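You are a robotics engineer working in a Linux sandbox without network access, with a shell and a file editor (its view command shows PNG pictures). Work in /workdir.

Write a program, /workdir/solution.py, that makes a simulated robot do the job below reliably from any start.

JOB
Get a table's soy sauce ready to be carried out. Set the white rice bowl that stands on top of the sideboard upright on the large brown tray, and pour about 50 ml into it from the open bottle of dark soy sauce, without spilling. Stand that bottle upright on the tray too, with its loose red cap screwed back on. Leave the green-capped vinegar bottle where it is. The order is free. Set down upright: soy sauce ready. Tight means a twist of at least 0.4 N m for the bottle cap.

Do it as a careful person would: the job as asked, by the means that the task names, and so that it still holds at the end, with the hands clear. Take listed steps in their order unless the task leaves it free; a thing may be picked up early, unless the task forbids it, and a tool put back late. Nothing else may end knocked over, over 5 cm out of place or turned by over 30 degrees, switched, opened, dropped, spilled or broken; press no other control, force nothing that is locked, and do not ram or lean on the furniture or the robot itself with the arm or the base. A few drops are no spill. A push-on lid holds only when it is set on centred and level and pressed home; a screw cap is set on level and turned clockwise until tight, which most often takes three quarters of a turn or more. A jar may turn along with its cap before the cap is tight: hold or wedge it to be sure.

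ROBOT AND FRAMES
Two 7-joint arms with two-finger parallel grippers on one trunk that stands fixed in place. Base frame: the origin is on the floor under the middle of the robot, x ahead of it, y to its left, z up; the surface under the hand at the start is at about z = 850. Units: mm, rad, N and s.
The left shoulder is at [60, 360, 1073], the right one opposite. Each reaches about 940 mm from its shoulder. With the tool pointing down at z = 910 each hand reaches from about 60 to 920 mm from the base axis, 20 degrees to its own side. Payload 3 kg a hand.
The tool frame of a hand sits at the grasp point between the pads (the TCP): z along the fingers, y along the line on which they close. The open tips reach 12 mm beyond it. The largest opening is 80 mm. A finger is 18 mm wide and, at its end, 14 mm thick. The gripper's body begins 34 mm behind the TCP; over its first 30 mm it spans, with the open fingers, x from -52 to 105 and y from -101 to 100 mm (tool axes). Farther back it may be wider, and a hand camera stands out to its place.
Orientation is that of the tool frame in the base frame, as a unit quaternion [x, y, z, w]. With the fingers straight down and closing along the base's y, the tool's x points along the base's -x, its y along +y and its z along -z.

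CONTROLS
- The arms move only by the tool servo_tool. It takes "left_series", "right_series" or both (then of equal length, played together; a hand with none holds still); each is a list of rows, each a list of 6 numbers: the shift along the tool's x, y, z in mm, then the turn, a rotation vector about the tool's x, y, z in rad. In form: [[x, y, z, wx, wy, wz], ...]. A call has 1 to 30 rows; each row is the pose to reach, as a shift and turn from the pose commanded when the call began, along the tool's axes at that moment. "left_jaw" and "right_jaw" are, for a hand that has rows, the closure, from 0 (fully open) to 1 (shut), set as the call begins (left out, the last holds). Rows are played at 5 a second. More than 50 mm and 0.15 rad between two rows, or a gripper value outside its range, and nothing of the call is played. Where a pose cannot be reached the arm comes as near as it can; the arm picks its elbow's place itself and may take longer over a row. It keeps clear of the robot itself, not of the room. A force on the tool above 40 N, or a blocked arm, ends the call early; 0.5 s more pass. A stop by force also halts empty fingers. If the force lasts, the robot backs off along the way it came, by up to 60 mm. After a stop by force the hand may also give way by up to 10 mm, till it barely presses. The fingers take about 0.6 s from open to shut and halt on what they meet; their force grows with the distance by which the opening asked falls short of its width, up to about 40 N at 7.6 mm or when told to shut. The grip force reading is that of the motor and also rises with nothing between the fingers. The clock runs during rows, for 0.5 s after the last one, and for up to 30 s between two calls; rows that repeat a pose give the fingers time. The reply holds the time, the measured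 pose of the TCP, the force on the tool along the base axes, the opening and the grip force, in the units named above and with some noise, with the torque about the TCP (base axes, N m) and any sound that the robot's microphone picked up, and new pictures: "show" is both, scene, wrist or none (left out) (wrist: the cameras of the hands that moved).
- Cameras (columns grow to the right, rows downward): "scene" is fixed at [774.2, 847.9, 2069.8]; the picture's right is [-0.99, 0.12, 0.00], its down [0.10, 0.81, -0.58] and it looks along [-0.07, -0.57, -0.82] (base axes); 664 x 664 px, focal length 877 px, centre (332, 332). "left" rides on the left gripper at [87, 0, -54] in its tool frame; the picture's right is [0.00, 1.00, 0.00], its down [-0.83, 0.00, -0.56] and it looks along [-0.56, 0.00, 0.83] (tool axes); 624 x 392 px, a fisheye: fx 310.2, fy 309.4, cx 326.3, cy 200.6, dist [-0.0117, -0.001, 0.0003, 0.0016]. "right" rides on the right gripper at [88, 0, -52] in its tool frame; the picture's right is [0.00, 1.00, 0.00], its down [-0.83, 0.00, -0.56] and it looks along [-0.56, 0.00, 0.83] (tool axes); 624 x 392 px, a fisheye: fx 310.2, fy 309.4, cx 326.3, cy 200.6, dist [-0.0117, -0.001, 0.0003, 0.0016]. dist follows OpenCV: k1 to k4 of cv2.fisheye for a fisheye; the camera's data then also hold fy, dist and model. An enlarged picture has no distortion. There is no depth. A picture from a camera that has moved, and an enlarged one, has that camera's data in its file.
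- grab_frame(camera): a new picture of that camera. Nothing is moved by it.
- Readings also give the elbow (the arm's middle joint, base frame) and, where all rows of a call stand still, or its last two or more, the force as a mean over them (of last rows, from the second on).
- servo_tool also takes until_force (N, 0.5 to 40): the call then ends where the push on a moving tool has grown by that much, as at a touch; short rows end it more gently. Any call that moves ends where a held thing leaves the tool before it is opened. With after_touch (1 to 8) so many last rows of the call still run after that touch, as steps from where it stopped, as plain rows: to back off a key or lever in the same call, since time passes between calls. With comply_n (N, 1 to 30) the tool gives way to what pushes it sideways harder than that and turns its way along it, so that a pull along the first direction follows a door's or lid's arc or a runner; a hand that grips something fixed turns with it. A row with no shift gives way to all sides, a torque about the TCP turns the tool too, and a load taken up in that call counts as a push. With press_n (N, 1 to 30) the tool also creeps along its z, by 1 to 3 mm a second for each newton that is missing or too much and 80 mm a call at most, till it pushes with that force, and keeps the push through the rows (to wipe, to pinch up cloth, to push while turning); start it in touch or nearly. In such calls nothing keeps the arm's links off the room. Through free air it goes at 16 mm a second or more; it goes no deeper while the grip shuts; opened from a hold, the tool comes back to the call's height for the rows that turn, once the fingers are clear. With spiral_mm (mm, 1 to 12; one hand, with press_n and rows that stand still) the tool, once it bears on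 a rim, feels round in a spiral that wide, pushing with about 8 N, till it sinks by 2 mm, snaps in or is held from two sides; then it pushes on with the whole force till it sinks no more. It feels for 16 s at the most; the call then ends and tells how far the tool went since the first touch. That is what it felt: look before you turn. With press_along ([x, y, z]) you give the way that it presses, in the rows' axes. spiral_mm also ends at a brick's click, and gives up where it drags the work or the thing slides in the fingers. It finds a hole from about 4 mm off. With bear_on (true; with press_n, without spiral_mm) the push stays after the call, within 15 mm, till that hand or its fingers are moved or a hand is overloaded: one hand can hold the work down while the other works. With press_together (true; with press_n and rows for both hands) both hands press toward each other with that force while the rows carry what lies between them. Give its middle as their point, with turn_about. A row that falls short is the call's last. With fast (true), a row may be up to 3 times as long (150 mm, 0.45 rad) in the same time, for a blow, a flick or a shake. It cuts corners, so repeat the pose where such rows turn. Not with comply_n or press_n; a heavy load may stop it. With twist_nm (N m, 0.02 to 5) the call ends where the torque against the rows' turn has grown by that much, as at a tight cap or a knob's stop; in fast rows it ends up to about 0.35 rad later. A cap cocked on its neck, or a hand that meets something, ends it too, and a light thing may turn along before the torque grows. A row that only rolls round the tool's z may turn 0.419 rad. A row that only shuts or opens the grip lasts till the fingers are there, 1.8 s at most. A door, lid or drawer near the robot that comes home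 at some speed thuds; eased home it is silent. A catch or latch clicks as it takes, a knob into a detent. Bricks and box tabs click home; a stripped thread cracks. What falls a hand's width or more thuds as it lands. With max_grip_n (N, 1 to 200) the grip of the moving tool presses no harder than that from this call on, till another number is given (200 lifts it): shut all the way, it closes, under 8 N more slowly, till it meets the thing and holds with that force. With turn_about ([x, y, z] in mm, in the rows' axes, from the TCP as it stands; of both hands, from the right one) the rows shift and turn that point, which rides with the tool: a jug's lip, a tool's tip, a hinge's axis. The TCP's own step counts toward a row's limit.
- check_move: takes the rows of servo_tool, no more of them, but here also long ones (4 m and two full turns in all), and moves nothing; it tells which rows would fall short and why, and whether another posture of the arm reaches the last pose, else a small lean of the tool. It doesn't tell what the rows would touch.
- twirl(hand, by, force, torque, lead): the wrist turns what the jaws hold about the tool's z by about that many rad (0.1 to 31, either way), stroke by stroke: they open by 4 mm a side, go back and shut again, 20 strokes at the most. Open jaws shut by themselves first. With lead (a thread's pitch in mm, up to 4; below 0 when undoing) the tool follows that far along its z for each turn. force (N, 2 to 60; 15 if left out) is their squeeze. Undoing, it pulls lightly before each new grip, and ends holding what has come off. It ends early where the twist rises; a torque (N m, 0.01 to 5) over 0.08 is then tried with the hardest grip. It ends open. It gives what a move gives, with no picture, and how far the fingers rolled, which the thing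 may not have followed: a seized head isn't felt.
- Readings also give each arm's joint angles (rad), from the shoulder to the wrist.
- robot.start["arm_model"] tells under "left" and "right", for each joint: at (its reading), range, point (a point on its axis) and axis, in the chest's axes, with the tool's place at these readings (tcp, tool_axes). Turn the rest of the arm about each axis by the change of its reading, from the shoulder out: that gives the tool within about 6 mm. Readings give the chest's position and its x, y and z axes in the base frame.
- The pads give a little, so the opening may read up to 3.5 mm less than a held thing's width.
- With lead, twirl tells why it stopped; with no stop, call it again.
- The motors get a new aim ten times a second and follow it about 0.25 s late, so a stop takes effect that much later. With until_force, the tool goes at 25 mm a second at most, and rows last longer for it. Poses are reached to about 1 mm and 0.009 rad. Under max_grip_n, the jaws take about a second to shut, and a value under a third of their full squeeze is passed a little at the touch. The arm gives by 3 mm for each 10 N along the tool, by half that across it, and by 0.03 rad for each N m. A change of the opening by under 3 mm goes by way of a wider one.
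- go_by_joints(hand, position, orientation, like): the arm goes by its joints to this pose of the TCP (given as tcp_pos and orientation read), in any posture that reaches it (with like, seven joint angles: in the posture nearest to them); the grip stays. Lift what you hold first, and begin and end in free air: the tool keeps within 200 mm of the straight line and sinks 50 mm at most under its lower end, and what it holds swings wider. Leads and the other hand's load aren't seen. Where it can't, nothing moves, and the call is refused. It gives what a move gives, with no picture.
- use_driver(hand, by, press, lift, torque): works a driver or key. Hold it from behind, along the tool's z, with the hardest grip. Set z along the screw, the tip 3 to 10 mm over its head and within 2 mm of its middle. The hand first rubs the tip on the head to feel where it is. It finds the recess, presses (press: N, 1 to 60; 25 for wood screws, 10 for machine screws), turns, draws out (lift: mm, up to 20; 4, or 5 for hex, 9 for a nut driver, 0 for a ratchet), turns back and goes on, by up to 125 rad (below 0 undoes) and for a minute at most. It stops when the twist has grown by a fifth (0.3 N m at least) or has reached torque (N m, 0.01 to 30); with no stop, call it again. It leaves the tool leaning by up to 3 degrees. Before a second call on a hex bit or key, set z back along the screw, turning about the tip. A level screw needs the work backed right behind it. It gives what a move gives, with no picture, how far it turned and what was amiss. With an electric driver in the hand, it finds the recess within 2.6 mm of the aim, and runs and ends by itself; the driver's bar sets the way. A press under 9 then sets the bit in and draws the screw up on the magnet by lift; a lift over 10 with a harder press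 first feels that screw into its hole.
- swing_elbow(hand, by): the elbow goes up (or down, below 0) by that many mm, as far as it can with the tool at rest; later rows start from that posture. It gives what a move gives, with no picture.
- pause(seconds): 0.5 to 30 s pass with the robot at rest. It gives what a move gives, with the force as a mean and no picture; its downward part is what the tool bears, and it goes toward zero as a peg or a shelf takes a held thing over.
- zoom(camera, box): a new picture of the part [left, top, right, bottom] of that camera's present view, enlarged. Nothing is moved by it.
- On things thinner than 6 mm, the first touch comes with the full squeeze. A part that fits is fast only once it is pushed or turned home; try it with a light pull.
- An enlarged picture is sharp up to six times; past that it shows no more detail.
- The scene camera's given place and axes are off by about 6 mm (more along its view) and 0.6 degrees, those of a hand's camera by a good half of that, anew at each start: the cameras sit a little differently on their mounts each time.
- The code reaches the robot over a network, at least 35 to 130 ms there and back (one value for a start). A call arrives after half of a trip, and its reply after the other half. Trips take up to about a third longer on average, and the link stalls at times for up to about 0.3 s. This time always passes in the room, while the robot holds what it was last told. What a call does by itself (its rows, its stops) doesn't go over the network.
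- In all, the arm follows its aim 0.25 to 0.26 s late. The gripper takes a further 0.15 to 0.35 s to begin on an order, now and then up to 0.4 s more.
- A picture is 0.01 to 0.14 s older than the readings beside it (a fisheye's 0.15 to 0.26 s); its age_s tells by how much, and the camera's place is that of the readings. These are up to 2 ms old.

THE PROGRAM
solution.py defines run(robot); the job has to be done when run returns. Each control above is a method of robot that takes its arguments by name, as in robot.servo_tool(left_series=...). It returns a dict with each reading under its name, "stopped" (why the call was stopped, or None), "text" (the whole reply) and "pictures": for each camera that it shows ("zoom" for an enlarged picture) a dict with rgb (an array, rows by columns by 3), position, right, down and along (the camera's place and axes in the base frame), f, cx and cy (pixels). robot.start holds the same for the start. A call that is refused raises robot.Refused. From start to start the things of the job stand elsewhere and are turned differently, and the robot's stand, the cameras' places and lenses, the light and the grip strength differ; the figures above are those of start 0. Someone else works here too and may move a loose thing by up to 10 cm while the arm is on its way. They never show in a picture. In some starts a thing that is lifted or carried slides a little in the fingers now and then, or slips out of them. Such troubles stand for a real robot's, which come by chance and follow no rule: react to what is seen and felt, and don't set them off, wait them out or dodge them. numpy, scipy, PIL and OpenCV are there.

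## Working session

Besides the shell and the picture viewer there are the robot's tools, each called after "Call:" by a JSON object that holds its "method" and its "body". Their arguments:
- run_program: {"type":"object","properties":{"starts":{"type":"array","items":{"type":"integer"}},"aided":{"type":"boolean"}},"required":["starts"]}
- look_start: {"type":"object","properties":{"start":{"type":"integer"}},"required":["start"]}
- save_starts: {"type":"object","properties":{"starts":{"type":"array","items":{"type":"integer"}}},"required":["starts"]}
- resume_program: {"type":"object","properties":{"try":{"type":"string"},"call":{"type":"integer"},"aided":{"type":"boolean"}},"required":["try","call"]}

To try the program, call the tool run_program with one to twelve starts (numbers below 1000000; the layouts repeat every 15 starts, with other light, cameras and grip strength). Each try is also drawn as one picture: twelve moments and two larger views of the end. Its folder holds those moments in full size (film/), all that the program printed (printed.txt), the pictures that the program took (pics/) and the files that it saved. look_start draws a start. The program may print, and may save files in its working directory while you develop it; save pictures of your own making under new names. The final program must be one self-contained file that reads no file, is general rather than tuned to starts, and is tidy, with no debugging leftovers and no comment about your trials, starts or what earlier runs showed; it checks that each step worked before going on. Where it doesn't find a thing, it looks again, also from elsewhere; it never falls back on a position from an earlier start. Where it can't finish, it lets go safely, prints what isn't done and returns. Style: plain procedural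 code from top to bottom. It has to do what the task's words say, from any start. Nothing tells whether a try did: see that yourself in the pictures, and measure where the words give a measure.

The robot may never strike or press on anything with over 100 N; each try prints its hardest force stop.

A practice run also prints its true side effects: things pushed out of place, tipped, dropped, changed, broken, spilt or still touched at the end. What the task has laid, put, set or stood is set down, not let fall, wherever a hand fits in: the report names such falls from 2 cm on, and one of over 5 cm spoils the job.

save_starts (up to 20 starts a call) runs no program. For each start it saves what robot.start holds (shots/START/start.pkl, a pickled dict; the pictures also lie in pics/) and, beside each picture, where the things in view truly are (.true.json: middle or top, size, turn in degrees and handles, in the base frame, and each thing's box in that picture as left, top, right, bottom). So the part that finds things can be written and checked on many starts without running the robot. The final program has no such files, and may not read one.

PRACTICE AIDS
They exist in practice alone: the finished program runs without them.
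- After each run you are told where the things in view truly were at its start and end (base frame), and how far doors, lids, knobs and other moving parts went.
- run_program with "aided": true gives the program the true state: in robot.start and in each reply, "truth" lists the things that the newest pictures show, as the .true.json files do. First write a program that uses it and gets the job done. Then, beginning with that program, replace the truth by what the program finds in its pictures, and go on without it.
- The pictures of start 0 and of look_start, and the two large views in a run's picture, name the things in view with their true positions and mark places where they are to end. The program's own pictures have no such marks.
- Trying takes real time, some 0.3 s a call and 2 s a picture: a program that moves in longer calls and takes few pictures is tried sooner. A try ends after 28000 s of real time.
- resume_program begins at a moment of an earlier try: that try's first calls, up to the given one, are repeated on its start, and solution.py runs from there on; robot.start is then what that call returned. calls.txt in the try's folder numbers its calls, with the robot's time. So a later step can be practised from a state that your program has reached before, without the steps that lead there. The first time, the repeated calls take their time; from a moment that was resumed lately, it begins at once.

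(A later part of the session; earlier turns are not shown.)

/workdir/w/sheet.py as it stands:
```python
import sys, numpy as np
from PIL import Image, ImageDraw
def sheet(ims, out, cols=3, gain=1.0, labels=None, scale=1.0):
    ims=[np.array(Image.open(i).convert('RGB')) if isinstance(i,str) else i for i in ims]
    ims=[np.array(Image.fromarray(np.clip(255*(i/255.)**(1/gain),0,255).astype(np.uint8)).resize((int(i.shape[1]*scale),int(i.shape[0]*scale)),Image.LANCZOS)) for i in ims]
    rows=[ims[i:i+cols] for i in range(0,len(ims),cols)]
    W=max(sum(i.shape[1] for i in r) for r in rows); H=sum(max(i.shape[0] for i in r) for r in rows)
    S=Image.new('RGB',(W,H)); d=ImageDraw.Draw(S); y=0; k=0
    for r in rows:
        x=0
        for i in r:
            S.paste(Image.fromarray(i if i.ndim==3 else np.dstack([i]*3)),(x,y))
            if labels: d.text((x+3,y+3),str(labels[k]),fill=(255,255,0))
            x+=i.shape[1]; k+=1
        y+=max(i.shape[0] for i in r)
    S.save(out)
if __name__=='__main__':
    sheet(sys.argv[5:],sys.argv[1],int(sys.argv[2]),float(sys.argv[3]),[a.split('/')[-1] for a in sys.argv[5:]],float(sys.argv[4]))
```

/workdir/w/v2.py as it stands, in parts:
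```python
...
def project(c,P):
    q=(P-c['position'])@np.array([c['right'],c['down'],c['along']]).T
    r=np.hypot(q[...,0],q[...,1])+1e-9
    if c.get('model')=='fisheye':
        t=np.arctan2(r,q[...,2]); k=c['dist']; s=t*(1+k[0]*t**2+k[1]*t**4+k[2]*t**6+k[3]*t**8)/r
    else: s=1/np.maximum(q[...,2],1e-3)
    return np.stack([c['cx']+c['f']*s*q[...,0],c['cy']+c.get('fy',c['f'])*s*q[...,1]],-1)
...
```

View /workdir/w/v.png

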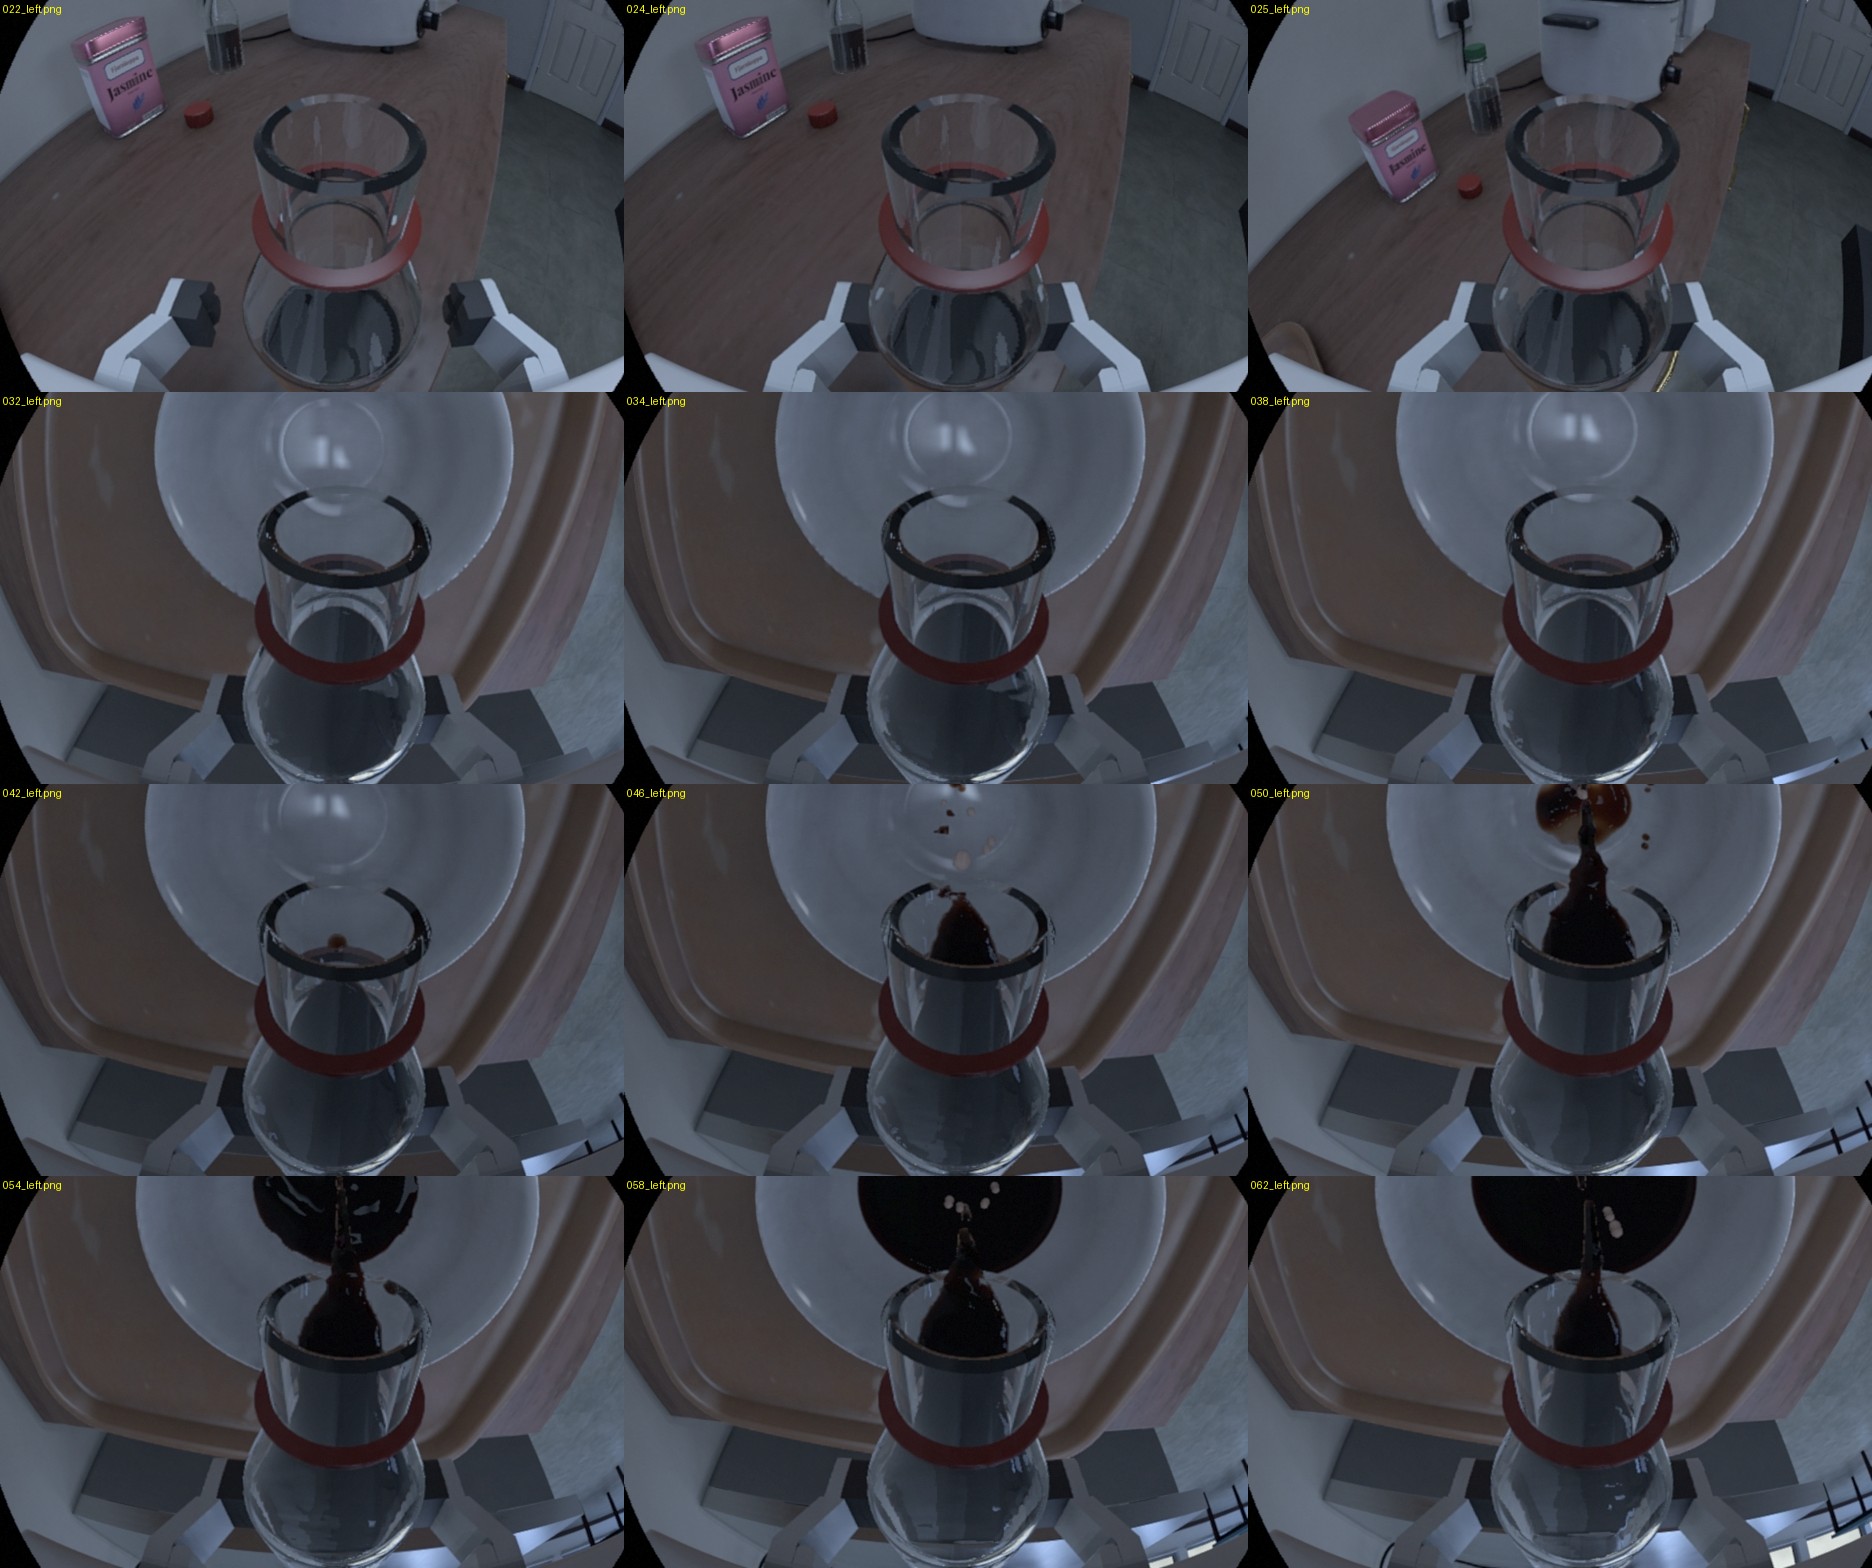

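```bash
cd /workdir; cat > w/v3.py <<'EOF'
import pickle,glob,sys,numpy as np,cv2
sys.path.insert(0,'w'); from v2 import project; from lay import lay
np.set_printoptions(precision=2,suppress=True,linewidth=200)
from scipy.ndimage import map_coordinates
res={}
for s in range(15):
    S=pickle.load(open(glob.glob(f'runs/01[23]_start{s}/saved.pkl')[0],'rb')); o=lay(s)
    g=lambda n:np.array(list(o[n].values())[0]['centre'],float)
    vin=g('vinegar bottle'); pot=g('electric cooking pot'); tin=pot+[107,390,0]
    ws=[]
    for k,h in (('L1','left'),('L2','left'),('R1','right'),('R2','right')):
        c=S[k]['pictures'][h]
        L=np.log(cv2.GaussianBlur(c['rgb'].astype(np.float32),(0,0),0.7)+4)
        F=np.dstack([L.mean(2),L[...,0]-L[...,1],L[...,2]-L[...,1]])
        def at(P):
            uv=project(c,np.array(P,float).reshape(-1,3)); return np.stack([map_coordinates(F[...,i],[uv[:,1],uv[:,0]],order=1) for i in range(3)],1)
        X,Y=np.meshgrid(np.arange(560,940,10.),np.arange(-300,300,10.))
        wood=np.median(at(np.dstack([X,Y,X*0+850])),0); ws.append(np.r_[wood, np.median(at([[930,y,1000] for y in range(0,200,10)]),0)[0]])
        if k in('L2','R1'):
            for n,P in (('bowl',g('rice bowl')+[0,0,29]),('cap',g('red cap')+[0,0,6]),('green',vin+[0,0,64]),('tin',[tin[0],tin[1],962]),('potlid',[pot[0]-70,pot[1]+30,1050]),('potside',[pot[0]-80,pot[1]+80,930]),('soy',g('soy sauce bottle')-[0,0,30]),('vin',vin-[0,0,30]),('ring',g('soy sauce bottle')+[-13,0,50]),('tray',g('canteen tray')),('wall',[pot[0]+229,0,900])):
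                res.setdefault(n,[]).append(at(P)[0]-wood)
    print(s,*ws)
for n,v in res.items(): print(n,*np.percentile(v,[0,10,50,90,100],axis=0).T)
EOF
python3 w/v3.py
```

```text
0 [3.92 0.16 0.01 4.49] [3.94 0.15 0.02 4.51] [4.   0.15 0.02 4.07] [3.99 0.16 0.01 4.61]
1 [3.81 0.14 0.03 3.46] [3.96 0.13 0.04 4.57] [4.16 0.14 0.01 3.65] [4.12 0.15 0.01 4.72]
2 [3.81 0.12 0.05 3.83] [3.91 0.11 0.05 4.56] [4.12 0.09 0.06 4.13] [4.17 0.1  0.05 4.81]
3 [ 3.91  0.18 -0.    3.38] [4.15 0.17 0.01 4.69] [3.99 0.13 0.06 4.35] [4.1  0.13 0.05 4.67]
4 [3.6  0.05 0.06 3.1 ] [3.71 0.04 0.07 4.33] [4.04 0.11 0.04 4.36] [4.03 0.13 0.03 4.67]
5 [3.83 0.13 0.03 3.96] [3.9  0.12 0.03 4.58] [3.79 0.15 0.04 3.48] [3.66 0.15 0.04 4.4 ]
6 [3.83 0.13 0.03 4.44] [3.83 0.13 0.04 4.5 ] [3.99 0.14 0.04 3.36] [3.93 0.14 0.04 4.64]
7 [3.75 0.12 0.02 3.43] [3.72 0.12 0.03 4.39] [3.84 0.13 0.04 4.16] [3.87 0.13 0.03 4.6 ]
8 [3.69 0.2  0.02 4.31] [3.75 0.19 0.03 4.4 ] [4.01 0.14 0.04 3.28] [4.04 0.15 0.03 4.68]
9 [3.97 0.1  0.05 3.99] [3.88 0.1  0.06 4.46] [4.2  0.13 0.04 3.62] [4.13 0.13 0.03 4.69]
10 [3.78 0.16 0.01 3.43] [3.76 0.15 0.01 4.44] [3.86 0.1  0.04 4.04] [3.92 0.11 0.04 4.61]
11 [3.82 0.13 0.04 3.62] [3.89 0.12 0.05 4.5 ] [3.88 0.14 0.05 3.39] [3.9  0.14 0.04 4.59]
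12 [3.7  0.14 0.03 4.34] [3.77 0.13 0.04 4.42] [3.99 0.13 0.04 3.97] [3.87 0.14 0.04 4.6 ]
13 [3.88 0.15 0.04 3.6 ] [4.01 0.14 0.04 4.62] [4.09 0.14 0.03 4.13] [4.04 0.14 0.03 4.68]
14 [3.84 0.15 0.03 3.3 ] [3.89 0.14 0.04 4.46] [3.89 0.12 0.07 3.93] [3.95 0.13 0.06 4.56]
bowl [0.8  0.85 0.96 1.19 1.35] [-0.26 -0.25 -0.24 -0.22 -0.22] [0.11 0.11 0.14 0.16 0.18]
cap [-0.37 -0.26 -0.17 -0.04 -0.01] [0.44 0.48 0.57 0.63 0.66] [-0.01  0.    0.02  0.05  0.09]
green [-0.79 -0.6  -0.17 -0.07  0.56] [-0.88 -0.78 -0.74 -0.27 -0.25] [-0.25 -0.23 -0.22  0.14  0.16]
tin [0.19 0.23 0.28 0.34 0.39] [0.26 0.27 0.28 0.29 0.3 ] [0.25 0.26 0.27 0.28 0.29]
potlid [0.87 0.92 1.01 1.11 1.16] [-0.25 -0.24 -0.24 -0.23 -0.22] [0.08 0.08 0.09 0.1  0.1 ]
potside [0.53 0.57 0.64 0.7  0.72] [-0.25 -0.25 -0.24 -0.23 -0.22] [0.12 0.13 0.14 0.15 0.15]
soy [-1.43 -1.15 -0.9  -0.49  0.23] [-0.36 -0.29 -0.26 -0.21  0.1 ] [0.04 0.08 0.12 0.16 0.18]
vin [-1.2  -1.11 -0.9  -0.59 -0.49] [-0.29 -0.27 -0.23 -0.17 -0.12] [0.09 0.09 0.13 0.17 0.2 ]
ring [-0.73 -0.18  0.01  0.18  0.32] [-0.28 -0.08  0.06  0.2   0.27] [0.02 0.03 0.05 0.12 0.19]
tray [0.04 0.07 0.15 0.24 0.28] [-0.02 -0.02 -0.01  0.    0.01] [-0.07 -0.06 -0.04 -0.03 -0.03]
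wall [0.24 0.55 0.61 0.66 0.71] [-0.23 -0.22 -0.21 -0.2   0.29] [0.07 0.08 0.09 0.1  0.27]
```

```bash
cd /workdir; mkdir -p p; cat > p/a_head.py <<'EOF'
"""Puts the rice bowl on the tray, pours about 50 ml of soy sauce into it, screws the
bottle's cap back on and stands the bottle on the tray. Units: mm, rad, N, s."""
import math

import cv2
import numpy as np
from scipy.optimize import least_squares
from scipy.spatial.transform import Rotation

rad = math.radians
UP = np.array([0., 0., 1.])
HANDS = ('left', 'right')

TABLE = 850.                      # height of the sideboard's top
TRAY_FLOOR, TRAY_RIM = 4., 22.    # above the table
TRAY_OUTER = np.array([215., 160.])
TRAY_FLAT = np.array([185., 130.])
BOWL_HEIGHT, BOTTLE_HEIGHT = 59., 133.
RING_HEIGHT = 115.5               # the red ring under the bottle's thread
CAP_HEIGHT = 16.
SEATED, CLOSED = 139., 137.       # the cap's top over the bottle's foot, before and after screwing

# Radius and height of the upright cylinder that holds each thing.
BULK = {'bowl': (54, 59), 'bottle': (25, 137), 'cap': (15, 16), 'vinegar': (25, 137),
        'tin': (54, 116), 'pot': (150, 247)}

STATE = {}                        # the newest readings
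ARM = {}                          # each arm's kinematic model
WORLD = {}                        # each thing's foot point; the tray's pose; the table's edges
MOUNT = {}                        # each hand camera's offset from its given place, in its own axes
WOOD = {}                         # the table's colour in each hand camera


class Trouble(Exception):
    """A step could not be done."""
EOF
cat > p/c_see.py <<'EOF'


# ---------------------------------------------------------------- pictures

def make_view(hand, picture):
    axes = np.array([picture['right'], picture['down'], picture['along']], float)
    return dict(hand=hand, rgb=np.asarray(picture['rgb'], np.float32), axes=axes,
                position=np.array(picture['position'], float) + MOUNT[hand] @ axes,
                focal=np.array([picture['f'], picture.get('fy', picture['f'])], float),
                centre=np.array([picture['cx'], picture['cy']], float),
                dist=picture['dist'] if picture.get('model') == 'fisheye' else None)


def project(view, points):
    q = (points - view['position']) @ view['axes'].T
    if view['dist'] is None:
        scale = 1 / np.maximum(q[..., 2], 1e-3)
    else:
        r = np.hypot(q[..., 0], q[..., 1]) + 1e-9
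        t = np.arctan2(r, q[..., 2])
        scale = t * np.polyval([*view['dist'][::-1], 1], t * t) / r
    return view['centre'] + view['focal'] * q[..., :2] * scale[..., None]


def sample(image, pixels, outside=0.):
    pixels = pixels.astype(np.float32)
    return cv2.remap(image, pixels[..., 0], pixels[..., 1], cv2.INTER_LINEAR, borderValue=(outside,) * 4)


def plane(xs, ys, z):
    x, y = np.meshgrid(xs, ys, indexing='ij')
    return np.dstack([x, y, np.full(x.shape, z)])


def ramp(value, zero, one):
    return np.clip((value - zero) / (one - zero), 0, 1)


def add_cues(view):
    """Adds soft colour masks to a wide view. They are relative to the table's wood, whose
    colour is learnt from each camera's first view, so light and colour cast drop out."""
    logs = np.log(cv2.GaussianBlur(view['rgb'], (0, 0), 0.7) + 4)
    colour = np.dstack([logs.mean(2), logs[..., 0] - logs[..., 1], logs[..., 2] - logs[..., 1]])
    if view['hand'] not in WOOD:
        table = plane(np.arange(560, 940, 10.), np.arange(-300, 300, 10.), TABLE)
        WOOD[view['hand']] = np.nanmedian(sample(colour, project(view, table), np.nan), axis=(0, 1))
    light, red, blue = (colour - WOOD[view['hand']]).transpose(2, 0, 1)
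    wooden = (abs(red) < 0.05) & (abs(blue) < 0.05) & (abs(light) < 0.7)
    if wooden.mean() > 0.03:
        light = light - np.median(light[wooden])
    grey = ramp(red, -0.08, -0.18)
    view.update(seen=(view['rgb'].sum(2) > 0).astype(np.float32), light=light, grey=grey,
                white=grey * ramp(light, 0.3, 0.7), dark=ramp(light, -0.2, -0.6),
                red=ramp(red, 0.15, 0.4) * ramp(blue, 0.22, 0.14), reddish=np.clip(red, -0.2, 0.2) * 5,
                pink=ramp(red, 0.08, 0.2) * ramp(blue, 0.12, 0.2), green=ramp(red, -0.35, -0.55) * ramp(blue, 0.05, -0.1),
                yellow=np.clip(-blue, -0.08, 0.15) * 10)
    return view


# ---------------------------------------------------------------- finding things roughly

CELL = 3.
# What each thing looks like: level annuli as (cue, height over the foot, inner radius, outer radius, weight).
PATTERN = {
    'bowl': (('white', 59, 42, 50, 1), ('white', 59, 58, 68, -1)),
    'cap': (('red', 11, 0, 13, 1), ('red', 11, 22, 30, -1)),
    'closed bottle': (('red', 130, 0, 13, 1), ('red', 130, 25, 33, -1)),
    'vinegar': (('green', 129, 0, 12, 1), ('green', 129, 26, 34, -1)),
    'tin': (('pink', 114, 0, 40, 1), ('pink', 114, 50, 60, -1), ('pink', 15, 0, 36, 0.5), ('pink', 15, 52, 62, -0.5)),
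    'pot': (('white', 190, 90, 110, 0.7), ('white', 190, 125, 140, -0.7), ('grey', 25, 90, 110, 1), ('grey', 25, 125, 140, -1)),
    'bottle': (('grey', 15, 0, 20, 0.4), ('grey', 45, 0, 20, 0.4), ('grey', 15, 32, 42, -0.4), ('grey', 45, 32, 42, -0.4),
               ('dark', 12, 0, 20, 0.3), ('dark', 55, 0, 20, 0.3), ('dark', 30, 32, 42, -0.6),
               ('reddish', 115.5, 11, 16, 0.6), ('reddish', 115.5, 18, 24, -0.6)),
}


def annulus(inner, outer):
    n = int(outer / CELL) + 1
    r = np.hypot(*np.mgrid[-n:n + 1, -n:n + 1]) * CELL
    kernel = ramp(r, inner - CELL, inner) * ramp(r, outer + CELL / 2, outer - CELL / 2)
    return (kernel / kernel.sum()).astype(np.float32)


def candidates(views, pattern, low, high, floor=TABLE, count=3):
    """The places between the corners low and high that match a pattern best, as (score, foot point)."""
    pad = max(part[3] for part in PATTERN[pattern])
    xs, ys = (np.arange(a - pad, b + pad, CELL) for a, b in zip(low, high))
    total, weight = np.zeros((2, len(xs), len(ys)))
    for view in views:
        pixels = {h: project(view, plane(xs, ys, floor + h)) for h in {part[1] for part in PATTERN[pattern]}}
        seen = sample(view['seen'], pixels[max(pixels)])
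        weight += seen
        for cue, height, inner, outer, share in PATTERN[pattern]:
            total += seen * share * cv2.filter2D(sample(view[cue], pixels[height]), -1, annulus(inner, outer))
    feet = plane(xs, ys, floor)
    score = np.where(((feet[..., :2] >= low) & (feet[..., :2] <= high)).all(2), total / np.maximum(weight, 1), -9)
    found = []
    for _ in range(count):
        best = np.unravel_index(score.argmax(), score.shape)
        found.append((score[best], feet[best]))
        score[np.linalg.norm(feet - feet[best], axis=2) < 40] = -9
    return found


def tray_distance(points, half, corner):
    """Signed distance of points (in the tray's axes) from a rounded rectangle."""
    d = abs(points) - (half - corner)
    return np.linalg.norm(np.maximum(d, 0), axis=-1) + np.minimum(d.max(-1), 0) - corner


def turned(yaw):
    return np.array([[math.cos(yaw), -math.sin(yaw)], [math.sin(yaw), math.cos(yaw)]])


def find_tray(views, low, high, yaws):
    """Matches the tray's rim, which is yellower than the wood. Gives score, middle and yaw."""
    cell, n = 4., 70
    xs, ys = (np.arange(a - n * cell, b + n * cell, cell) for a, b in zip(low, high))
    feet = plane(xs, ys, TABLE + 15)
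    image = np.zeros(feet.shape[:2], np.float32)
    for view in views:
        flat = sample(view['yellow'], project(view, feet))
        image += np.clip(flat - cv2.GaussianBlur(flat, (0, 0), 4), -0.4, 0.4) / len(views)
    offsets = np.mgrid[-n:n + 1, -n:n + 1].transpose(1, 2, 0) * cell
    best = (-1., None, None)
    for yaw in yaws:
        d = tray_distance(offsets @ turned(yaw), TRAY_OUTER, 45.)
        band = np.exp(-((d + 12) / 7) ** 2)
        score = cv2.matchTemplate(image, (band / band.sum()).astype(np.float32), cv2.TM_CCORR)
        i, j = np.unravel_index(score.argmax(), score.shape)
        if score[i, j] > best[0]:
            best = (score[i, j], feet[i + n, j + n, :2], yaw)
    return best


def find_edges(views):
    """The table's front edge and the wall, as parallel lines: their normal and both offsets along it."""
    us, vs = np.arange(350, 1200, 2.), np.arange(-250, 450, 10.)
    best = (0., None, None)
    for yaw in np.radians(np.arange(-10, 10.5, 1)):
        points = plane(us, vs, TABLE)
        points[..., :2] = points[..., :2] @ turned(yaw).T
        light = np.concatenate([sample(view['light'], project(view, points)) for view in views], axis=1)
        steps = np.median(light[4:] - light[:-4], axis=1)
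        if steps.max() > best[0]:
            best = (steps.max(), yaw, steps)
    _, yaw, steps = best
    middle = us[2:-2]
    wall = middle[np.where(middle > 800, steps, 0).argmax()]
    front = middle[np.where(middle < wall - 300, steps, 0).argmax()]
    return turned(yaw)[:, 0], front, wall
EOF
cat > w/t1.py <<'EOF'
import pickle,glob,sys,time
sys.path.insert(0,'w'); from lay import lay
exec(open('p/a_head.py').read()); exec(open('p/c_see.py').read())
np.set_printoptions(precision=1,suppress=True,linewidth=220)
for s in range(15):
    t0=time.time()
    S=pickle.load(open(glob.glob(f'runs/01[23]_start{s}/saved.pkl')[0],'rb')); o=lay(s)
    g=lambda n:np.array(list(o[n].values())[0]['centre'],float)
    pot=g('electric cooking pot')
    T=dict(bowl=g('rice bowl'),cap=g('red cap'),vinegar=g('vinegar bottle'),tin=pot+[107,390,0],pot=pot,bottle=g('soy sauce bottle'))
    WOOD.clear(); MOUNT.update(left=np.zeros(3),right=np.zeros(3))
    V={k:add_cues(make_view(h,S[k]['pictures'][h])) for k,h in (('L1','left'),('L2','left'),('R1','right'),('R2','right'))}
    n,front,wall=find_edges([V['L2'],V['R1']])
    out=f'{s:2d} edge {math.degrees(math.atan2(n[1],n[0])):.0f} {front-(pot[0]-271):.0f} {wall-front:.0f}'
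    for name in T:
        c=candidates(list(V.values()),name,[front+10,-600],[wall-20,600])
        out+=f' | {name} '+' '.join('%.2f(%s)'%(sc,('%d,%d'%tuple((p-T[name])[:2]) if np.linalg.norm((p-T[name])[:2])<40 else '*')) for sc,p in c[:3 if name=='bottle' else 2])
    sc,p,yaw=find_tray([V['L1'],V['L2']],[front+100,-100],[wall-100,600],np.radians(np.arange(0,180,3)))
    t=list(o['canteen tray'].values())[0]
    print(out,'| tray %.2f'%sc,p-t['centre'][:2],'%.0f'%((math.degrees(yaw)-t['yaw']+90)%180-90),'%.1fs'%(time.time()-t0))
EOF
python3 w/t1.py
```

```text
 0 edge 0 -6 492 | bowl 0.88(-5,-3) 0.21(*) | cap 0.83(-8,-4) 0.03(*) | vinegar 0.59(-5,-2) 0.00(*) | tin 1.03(-19,0) 0.24(*) | pot 0.76(-8,6) 0.36(1,-33) | bottle 0.88(-7,-3) 0.57(*) 0.33(*) | tray 0.25 [-5. -6.] 0 3.8s
 1 edge 0 -2 502 | bowl 0.92(-1,-1) 0.28(*) | cap 0.94(-1,-2) 0.01(*) | vinegar 0.95(2,-3) 0.00(*) | tin 1.14(-9,-1) 0.27(0,38) | pot 0.72(-7,-1) 0.44(11,-37) | bottle 0.68(2,1) 0.61(*) 0.36(*) | tray 0.29 [ 0. -6.] 1 4.5s
 2 edge 0 -8 494 | bowl 0.92(-9,-2) 0.23(*) | cap 0.89(-9,-4) 0.02(*) | vinegar 0.67(-9,-2) 0.03(*) | tin 1.08(-21,0) 0.23(*) | pot 0.77(-10,-3) 0.40(*) | bottle 0.96(-8,-2) 0.68(*) 0.39(*) | tray 0.23 [-8. -1.] -1 4.8s
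 3 edge 0 -4 496 | bowl 0.88(-2,-3) 0.20(*) | cap 0.83(-2,-4) 0.01(*) | vinegar 0.64(-2,-5) 0.00(*) | tin 1.07(-14,-3) 0.25(-5,36) | pot 0.72(0,-3) 0.40(-39,6) | bottle 0.91(-3,-1) 0.64(*) 0.31(*) | tray 0.29 [-4.  0.] -1 3.7s
 4 edge 0 0 502 | bowl 0.85(3,3) 0.22(*) | cap 0.89(4,-1) 0.03(*) | vinegar 0.91(4,1) 0.00(*) | tin 1.04(-4,3) 0.27(*) | pot 0.60(-2,0) 0.37(*) | bottle 0.83(1,1) 0.63(*) 0.37(*) | tray 0.23 [1. 2.] -1 3.9s
 5 edge 0 0 500 | bowl 0.95(1,0) 0.19(*) | cap 0.95(0,-1) 0.04(*) | vinegar 0.96(0,1) 0.00(*) | tin 1.16(-7,1) 0.26(*) | pot 0.75(1,-2) 0.42(-38,7) | bottle 1.00(0,0) 0.61(*) 0.50(*) | tray 0.28 [ 5. -1.] 0 3.7s
 6 edge 0 -6 496 | bowl 0.92(-7,3) 0.28(*) | cap 0.77(-7,1) 0.01(*) | vinegar 0.94(-7,3) 0.00(*) | tin 1.15(-16,2) 0.26(*) | pot 0.82(-8,2) 0.42(*) | bottle 0.89(-6,3) 0.66(*) 0.41(*) | tray 0.28 [-4. -3.] -1 3.7s
 7 edge 0 -2 506 | bowl 0.89(0,0) 0.29(*) | cap 0.88(1,0) 0.03(*) | vinegar 0.86(1,-1) 0.14(*) | tin 0.99(-12,-1) 0.34(27,-10) | pot 0.79(-1,2) 0.43(*) | bottle 0.96(-4,0) 0.60(*) 0.34(*) | tray 0.26 [4. 6.] 2 3.8s
 8 edge 0 -6 498 | bowl 0.93(-5,6) 0.26(*) | cap 0.69(-6,4) 0.02(*) | vinegar 0.91(-6,6) 0.00(*) | tin 0.97(-16,6) 0.22(23,-3) | pot 0.67(-11,9) 0.35(1,-30) | bottle 1.12(-3,6) 0.47(*) 0.33(*) | tray 0.21 [0. 2.] 0 3.7s
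 9 edge 0 -4 504 | bowl 0.88(-2,-3) 0.20(*) | cap 0.80(0,-3) 0.05(*) | vinegar 0.44(-6,-4) 0.00(*) | tin 1.07(-11,-5) 0.25(-2,34) | pot 0.70(-6,1) 0.38(21,-29) | bottle 0.71(0,-2) 0.40(*) 0.38(*) | tray 0.31 [-3. -6.] -1 3.9s
10 edge 0 -6 492 | bowl 0.96(-4,-3) 0.23(*) | cap 0.95(-6,-3) 0.03(*) | vinegar 0.93(-6,-1) 0.00(*) | tin 1.12(-16,-3) 0.26(*) | pot 0.83(-8,0) 0.41(*) | bottle 1.00(-3,-4) 0.64(*) 0.39(*) | tray 0.27 [-4. -5.] 1 3.7s
11 edge 0 -2 496 | bowl 0.93(-1,-1) 0.25(*) | cap 0.90(-3,-1) 0.02(*) | vinegar 0.68(-3,1) 0.00(*) | tin 1.13(-12,0) 0.27(-3,39) | pot 0.72(-7,-3) 0.40(*) | bottle 1.05(-1,0) 0.66(*) 0.41(*) | tray 0.24 [-1. -5.] 1 3.8s
12 edge 0 -4 500 | bowl 0.87(-3,-3) 0.26(*) | cap 0.73(-4,-2) 0.04(*) | vinegar 0.91(-7,0) 0.02(20,-30) | tin 0.91(-14,-1) 0.25(25,-10) | pot 0.73(-6,-1) 0.45(*) | bottle 0.91(-4,1) 0.57(*) 0.33(*) | tray 0.28 [ 4. -7.] -1 3.6s
13 edge 0 -4 492 | bowl 0.85(-3,5) 0.25(*) | cap 0.86(-2,2) 0.03(*) | vinegar 0.89(-2,4) 0.01(*) | tin 1.03(-17,6) 0.20(22,-3) | pot 0.77(-12,0) 0.40(6,36) | bottle 0.60(*) 0.59(-3,7) 0.40(*) | tray 0.24 [2. 0.] 2 4.1s
14 edge 1 -4 498 | bowl 0.92(-1,1) 0.26(*) | cap 0.93(-3,-1) 0.03(*) | vinegar 0.94(-3,1) 0.00(*) | tin 1.15(-11,3) 0.24(*) | pot 0.72(-6,3) 0.39(12,-33) | bottle 1.12(-5,0) 0.55(*) 0.38(*) | tray 0.27 [-5.  0.] 0 3.7s
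```

```bash
cd /workdir; ls runs/00[2345789]*/pics/*zoom.png | tr '\n' ' '; echo; ls runs/008_start17/pics/*.png | tr '\n' ' '; cat runs/008_start17/pics/$(ls runs/008_start17/pics | grep right.json | sed -n 2p); python3 w/sheet.py w/v.png 4 1.3 0.75 $(ls runs/00[2345]*/pics/*zoom.png | head -12) $(ls runs/008_start17/pics/*right.png | head -5 | tail -4)
```

```text
runs/002_start2/pics/014_zoom.png runs/002_start2/pics/017_zoom.png runs/002_start2/pics/022_zoom.png runs/003_start8/pics/002_zoom.png runs/003_start8/pics/005_zoom.png runs/003_start8/pics/047_zoom.png runs/004_start2/pics/003_zoom.png runs/004_start2/pics/005_zoom.png runs/004_start2/pics/008_zoom.png runs/004_start2/pics/013_zoom.png runs/004_start2/pics/015_zoom.png runs/004_start2/pics/018_zoom.png runs/004_start2/pics/020_zoom.png runs/005_start2/pics/048_zoom.png runs/005_start2/pics/051_zoom.png runs/005_start2/pics/055_zoom.png runs/005_start2/pics/059_zoom.png runs/005_start2/pics/063_zoom.png runs/005_start2/pics/066_zoom.png runs/005_start2/pics/070_zoom.png runs/007_start2/pics/066_zoom.png runs/007_start2/pics/074_zoom.png runs/007_start2/pics/095_zoom.png runs/007_start2/pics/096_zoom.png 
runs/008_start17/pics/000_left.png runs/008_start17/pics/000_right.png runs/008_start17/pics/000_scene.png runs/008_start17/pics/002_left.png runs/008_start17/pics/006_left.png runs/008_start17/pics/009_right.png runs/008_start17/pics/020_right.png runs/008_start17/pics/020_scene.png runs/008_start17/pics/021_right.png runs/008_start17/pics/022_right.png runs/008_start17/pics/025_right.png runs/008_start17/pics/027_right.png runs/008_start17/pics/030_right.png runs/008_start17/pics/032_right.png runs/008_start17/pics/035_right.png runs/008_start17/pics/037_right.png runs/008_start17/pics/040_right.png runs/008_start17/pics/042_right.png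 {"position": [691.5, -127.9, 959.4], "right": [-0.1768, 0.9842, 0.0054], "down": [0.816, 0.1434, 0.5599], "along": [0.5503, 0.1034, -0.8285], "f": 310.2, "cx": 326.3, "cy": 200.6, "fy": 309.4, "dist": [-0.0117, -0.001, 0.0003, 0.0016], "model": "fisheye", "age_s": 0.171}
```

View /workdir/w/v.png

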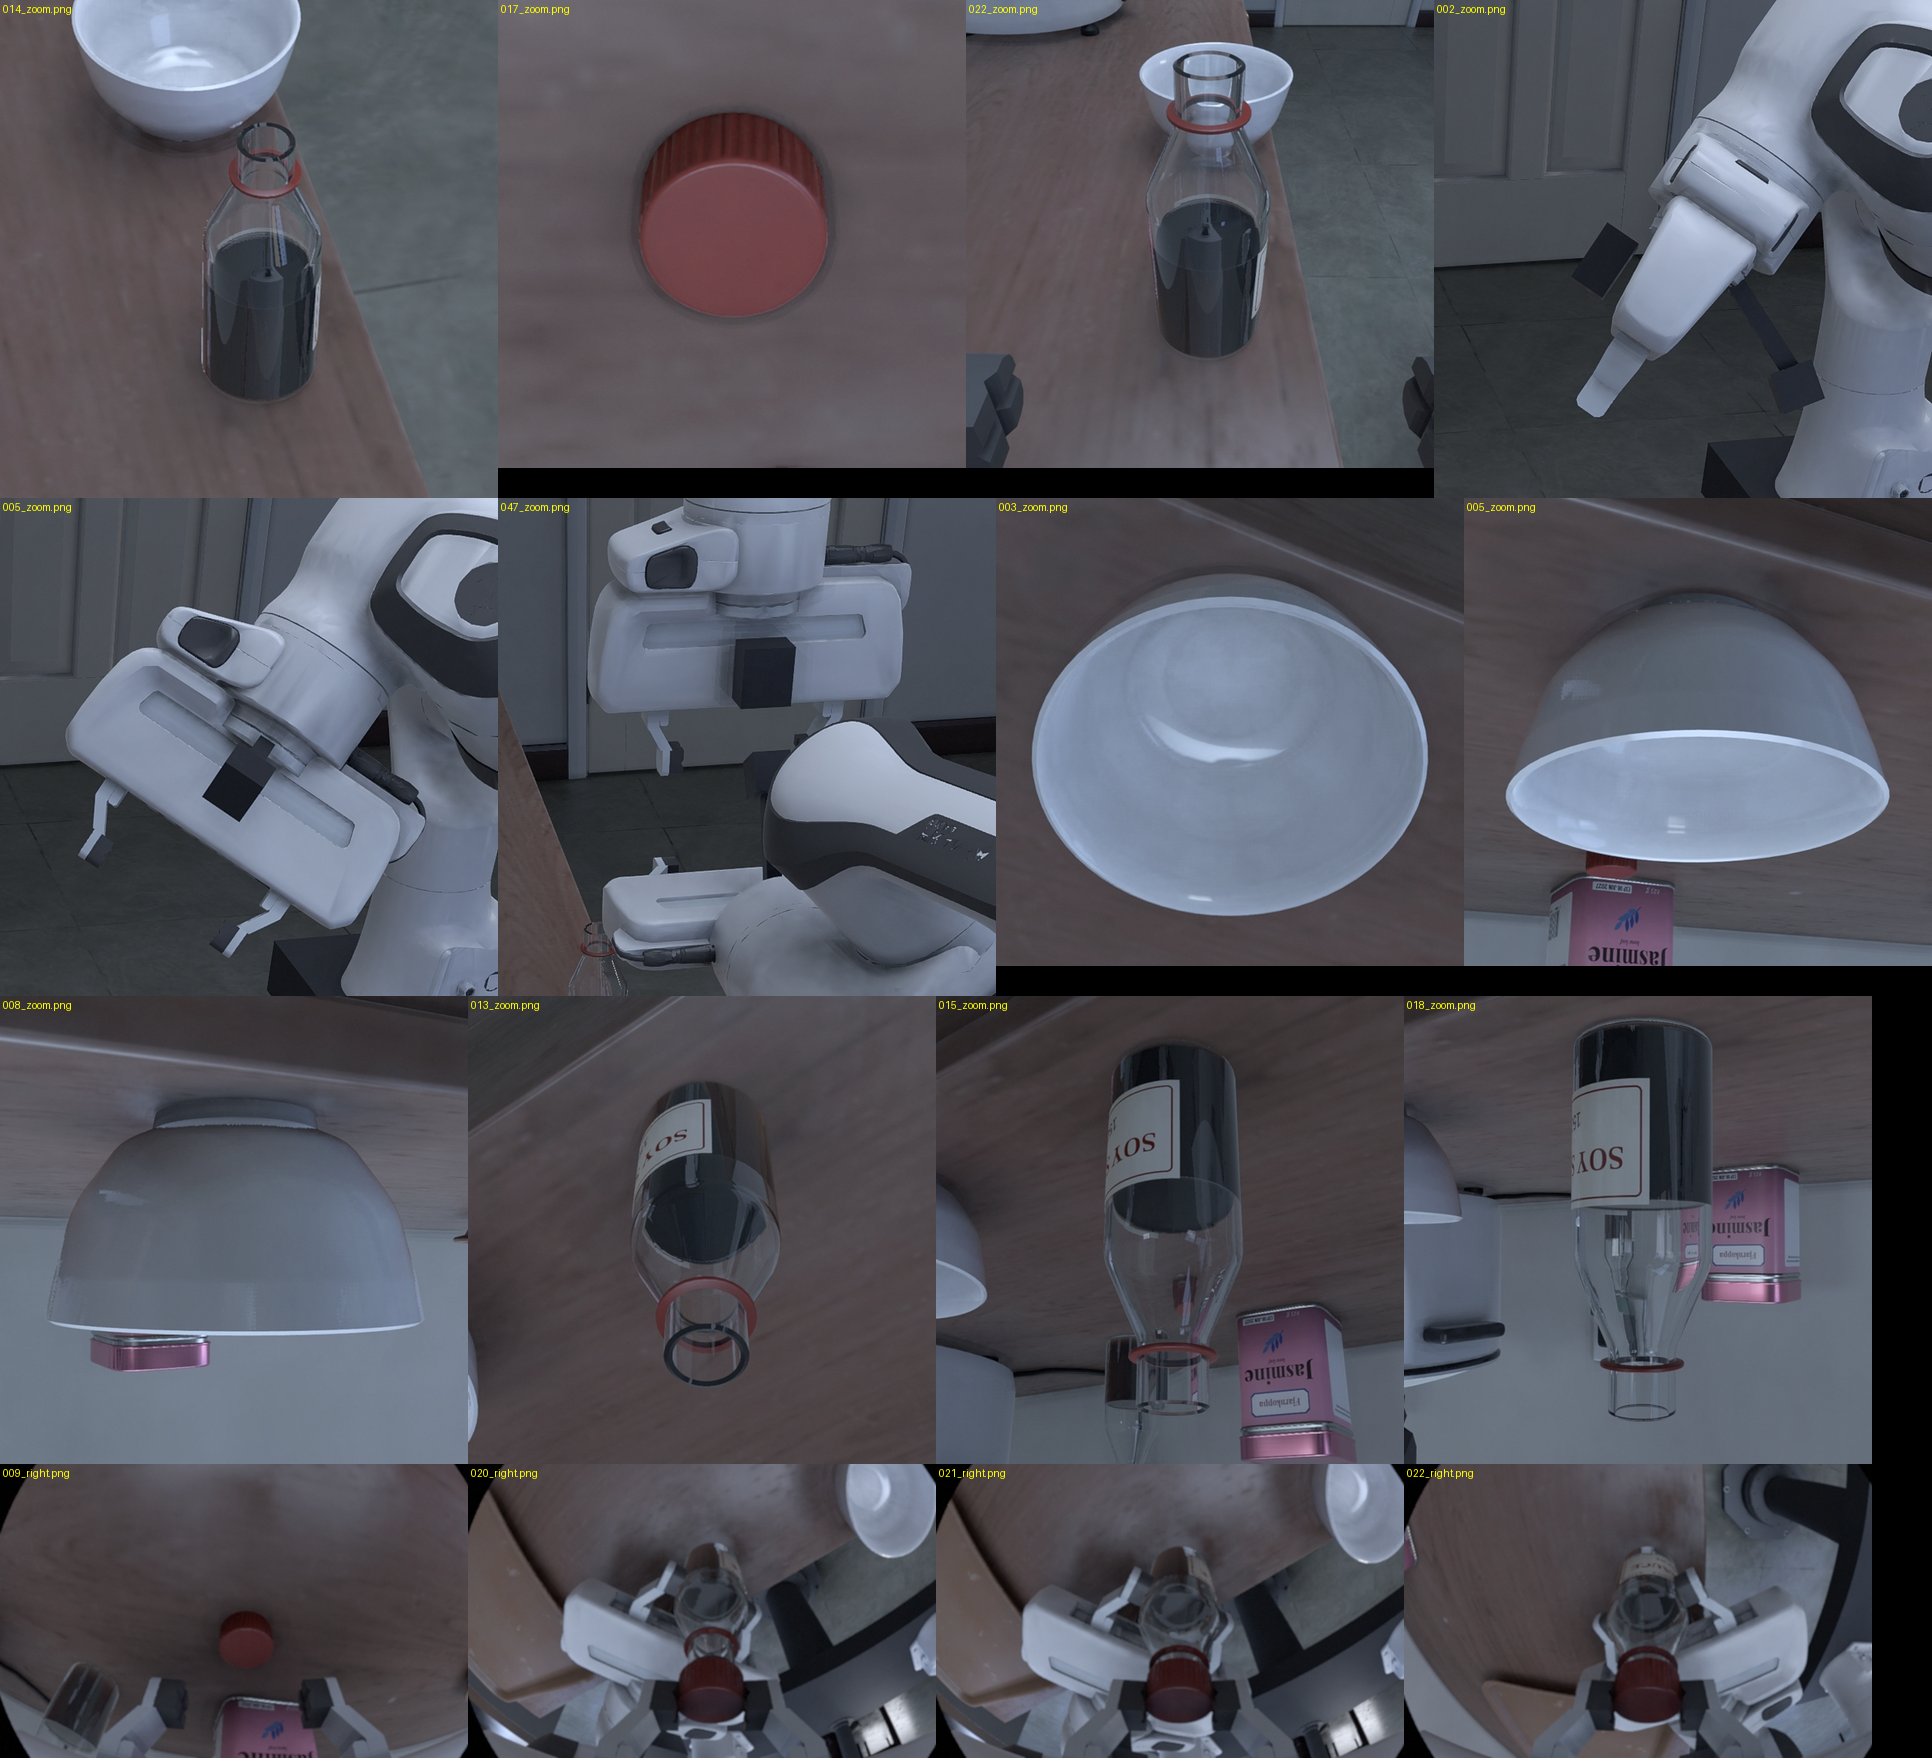

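```bash
cd /workdir; cat > p/d_fit.py <<'EOF'


# ---------------------------------------------------------------- measuring things closely

# The circles (radius, height over the foot) whose outline is fitted.
OUTLINE = {
    'bowl': ((53.5, 58.5), (49, 37), (42.8, 23), (34, 10), (23, 0)),
    'bottle': ((15.15, RING_HEIGHT - 0.5), (15.15, RING_HEIGHT + 0.2)),
    'cap': ((15, 0), (15, 15), (14.2, 16)),
    'closed bottle': ((15.15, RING_HEIGHT - 0.5), (15, CLOSED - 1), (14.2, CLOSED)),
}


def outline(view, shape, foot, R):
    """Points of a shape (relative to its foot) evenly spread along its outline in a view,
    and the outline's outward normals there. Stretches that show badly are left out."""
    a = np.linspace(0, 2 * math.pi, 96, endpoint=False)
    model = np.concatenate([np.c_[r * np.cos(a), r * np.sin(a), np.full(len(a), h)] for r, h in OUTLINE[shape]])
    pixels = project(view, foot + model @ R.T)
    hull = cv2.convexHull(pixels.astype(np.float32), returnPoints=False)[:, 0]
    hull = np.r_[hull, hull[0]]
    length = np.r_[0, np.cumsum(np.linalg.norm(np.diff(pixels[hull], axis=0), axis=1))]
    at = np.linspace(0, length[-1], 90, endpoint=False)
    points = np.stack([np.interp(at, length, model[hull, k]) for k in range(3)], axis=1)
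    pixels = project(view, foot + points @ R.T)
    along = np.roll(pixels, -1, axis=0) - np.roll(pixels, 1, axis=0)
    normals = np.c_[along[:, 1], -along[:, 0]] / np.linalg.norm(along, axis=1)[:, None]
    normals *= np.sign(np.sum(normals * (pixels - pixels.mean(0))))
    good = ((pixels > 4) & (pixels < np.array(view['rgb'].shape[1::-1]) - 5)).all(1)
    if shape == 'bowl':
        good &= points[:, 2] > 55
    if shape == 'bottle':
        eye = ((view['position'] - foot) @ R)[:2]
        good &= points[:, :2] @ eye / np.linalg.norm(eye) > -5
    return points[good] @ R.T, normals[good]


def fit_outline(view, shape, foot, R=np.eye(3), reach=8.):
    """Shifts a shape till its outline lies on the picture's edges. Gives its foot point and
    the share of the outline that was found."""
    rgb = cv2.GaussianBlur(view['rgb'], (0, 0), 1.)
    if shape == 'bowl':
        image = np.log(rgb[..., 2] + 20)
    else:
        image = (rgb[..., 0] - rgb[..., 1]) / (rgb[..., 0] + rgb[..., 1] + 30) * 2
    share = 0.
    for reach in (reach, reach / 2, 1.5, 1.):
        points, normals = outline(view, shape, foot, R)
        if len(points) < 15:
            return foot, 0.
        scale = view['focal'][0] / np.linalg.norm(foot + points.mean(0) - view['position'])
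        pixels = project(view, foot + points)
        offsets = np.arange(-reach * scale - 4, reach * scale + 4, 0.25)
        profile = sample(image, pixels[:, None] + offsets[:, None] * normals[:, None], np.nan)
        fall = np.nan_to_num(profile[:, :-12] - profile[:, 12:])
        edges = pixels + offsets[6 + fall.argmax(1), None] * normals
        strong = fall.max(1) > 0.04
        if strong.sum() < 15:
            return foot, 0.

        def misfit(p):
            return np.sum((project(view, p + points[strong]) - edges[strong]) * normals[strong], axis=1) / scale
        fit = least_squares(misfit, foot, loss='cauchy', f_scale=max(reach / 8, 0.5 / scale))
        foot, share = fit.x, np.sum(abs(fit.fun) < max(0.35, 1 / scale)) / len(points)
    return foot, share
EOF
cat > w/t2.py <<'EOF'
import pickle,glob,sys,time,json
from PIL import Image
sys.path.insert(0,'w'); from sheet import sheet
for f in ('a_head','c_see','d_fit'): exec(open(f'p/{f}.py').read())
np.set_printoptions(precision=2,suppress=True,linewidth=220)
MOUNT.update(left=np.zeros(3),right=np.zeros(3))
def load(f):
    d=json.load(open(f+'.json')); d['rgb']=np.array(Image.open(f+'.png').convert('RGB')); return make_view('left',d)
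ims=[]
for f,shape,foot in (('002_start2/pics/017_zoom','cap',[778,-110,850]),('002_start2/pics/022_zoom','bottle',[552,20,850]),('004_start2/pics/003_zoom','bowl',[545,-153,850]),('004_start2/pics/005_zoom','bowl',[545,-153,850]),
   ('004_start2/pics/013_zoom','bottle',[552,20,850]),('004_start2/pics/015_zoom','bottle',[552,20,850]),('008_start17/pics/009_right','cap',[778,-110,850]),('008_start17/pics/020_right','cap',[552,20,990]),('008_start17/pics/020_right','bottle',[552,20,850]),
   ('006_start2/pics/022_left','bottle',[552,20,850]),('006_start2/pics/032_left','bowl',[689,424,854]),('006_start2/pics/062_left','bowl',[689,424,854])):
    v=load('runs/'+f); t0=time.time()
    p,share=fit_outline(v,shape,np.array(foot,float)); print(f,shape,p-foot,'%.2f'%share,'%.2fs'%(time.time()-t0))
    im=v['rgb'].astype(np.uint8).copy()
    for u in project(v,p+outline(v,shape,p,np.eye(3))[0]): cv2.circle(im,tuple(np.round(u).astype(int)),1,(255,255,0),-1)
    ims.append(im)
sheet(ims,'w/v.png',3,1.3)
EOF
python3 w/t2.py
```

```text
002_start2/pics/017_zoom cap [-2.08 -0.36 -4.06] 0.98 0.03s
002_start2/pics/022_zoom bottle [-3.66 -4.64  3.6 ] 1.00 0.04s
004_start2/pics/003_zoom bowl [-3.79 -2.32 -0.79] 1.00 0.02s
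004_start2/pics/005_zoom bowl [ 0.51 -1.28 -3.83] 0.90 0.03s
004_start2/pics/013_zoom bottle [-0.69  1.32 -1.78] 1.00 0.02s
004_start2/pics/015_zoom bottle [ 2.16 -0.26 -2.56] 0.90 0.03s
008_start17/pics/009_right cap [-1.23 -1.44 -0.16] 0.98 0.02s
008_start17/pics/020_right cap [ 0.28  0.83 -2.56] 0.71 0.03s
008_start17/pics/020_right bottle [-1.42  2.04 -2.19] 0.98 0.02s
006_start2/pics/022_left bottle [-2.6  -1.91  4.29] 0.97 0.02s
006_start2/pics/032_left bowl [-2.54 -5.81  1.89] 0.74 0.02s
006_start2/pics/062_left bowl [-2.4  -5.98  0.43] 0.73 0.02s
```

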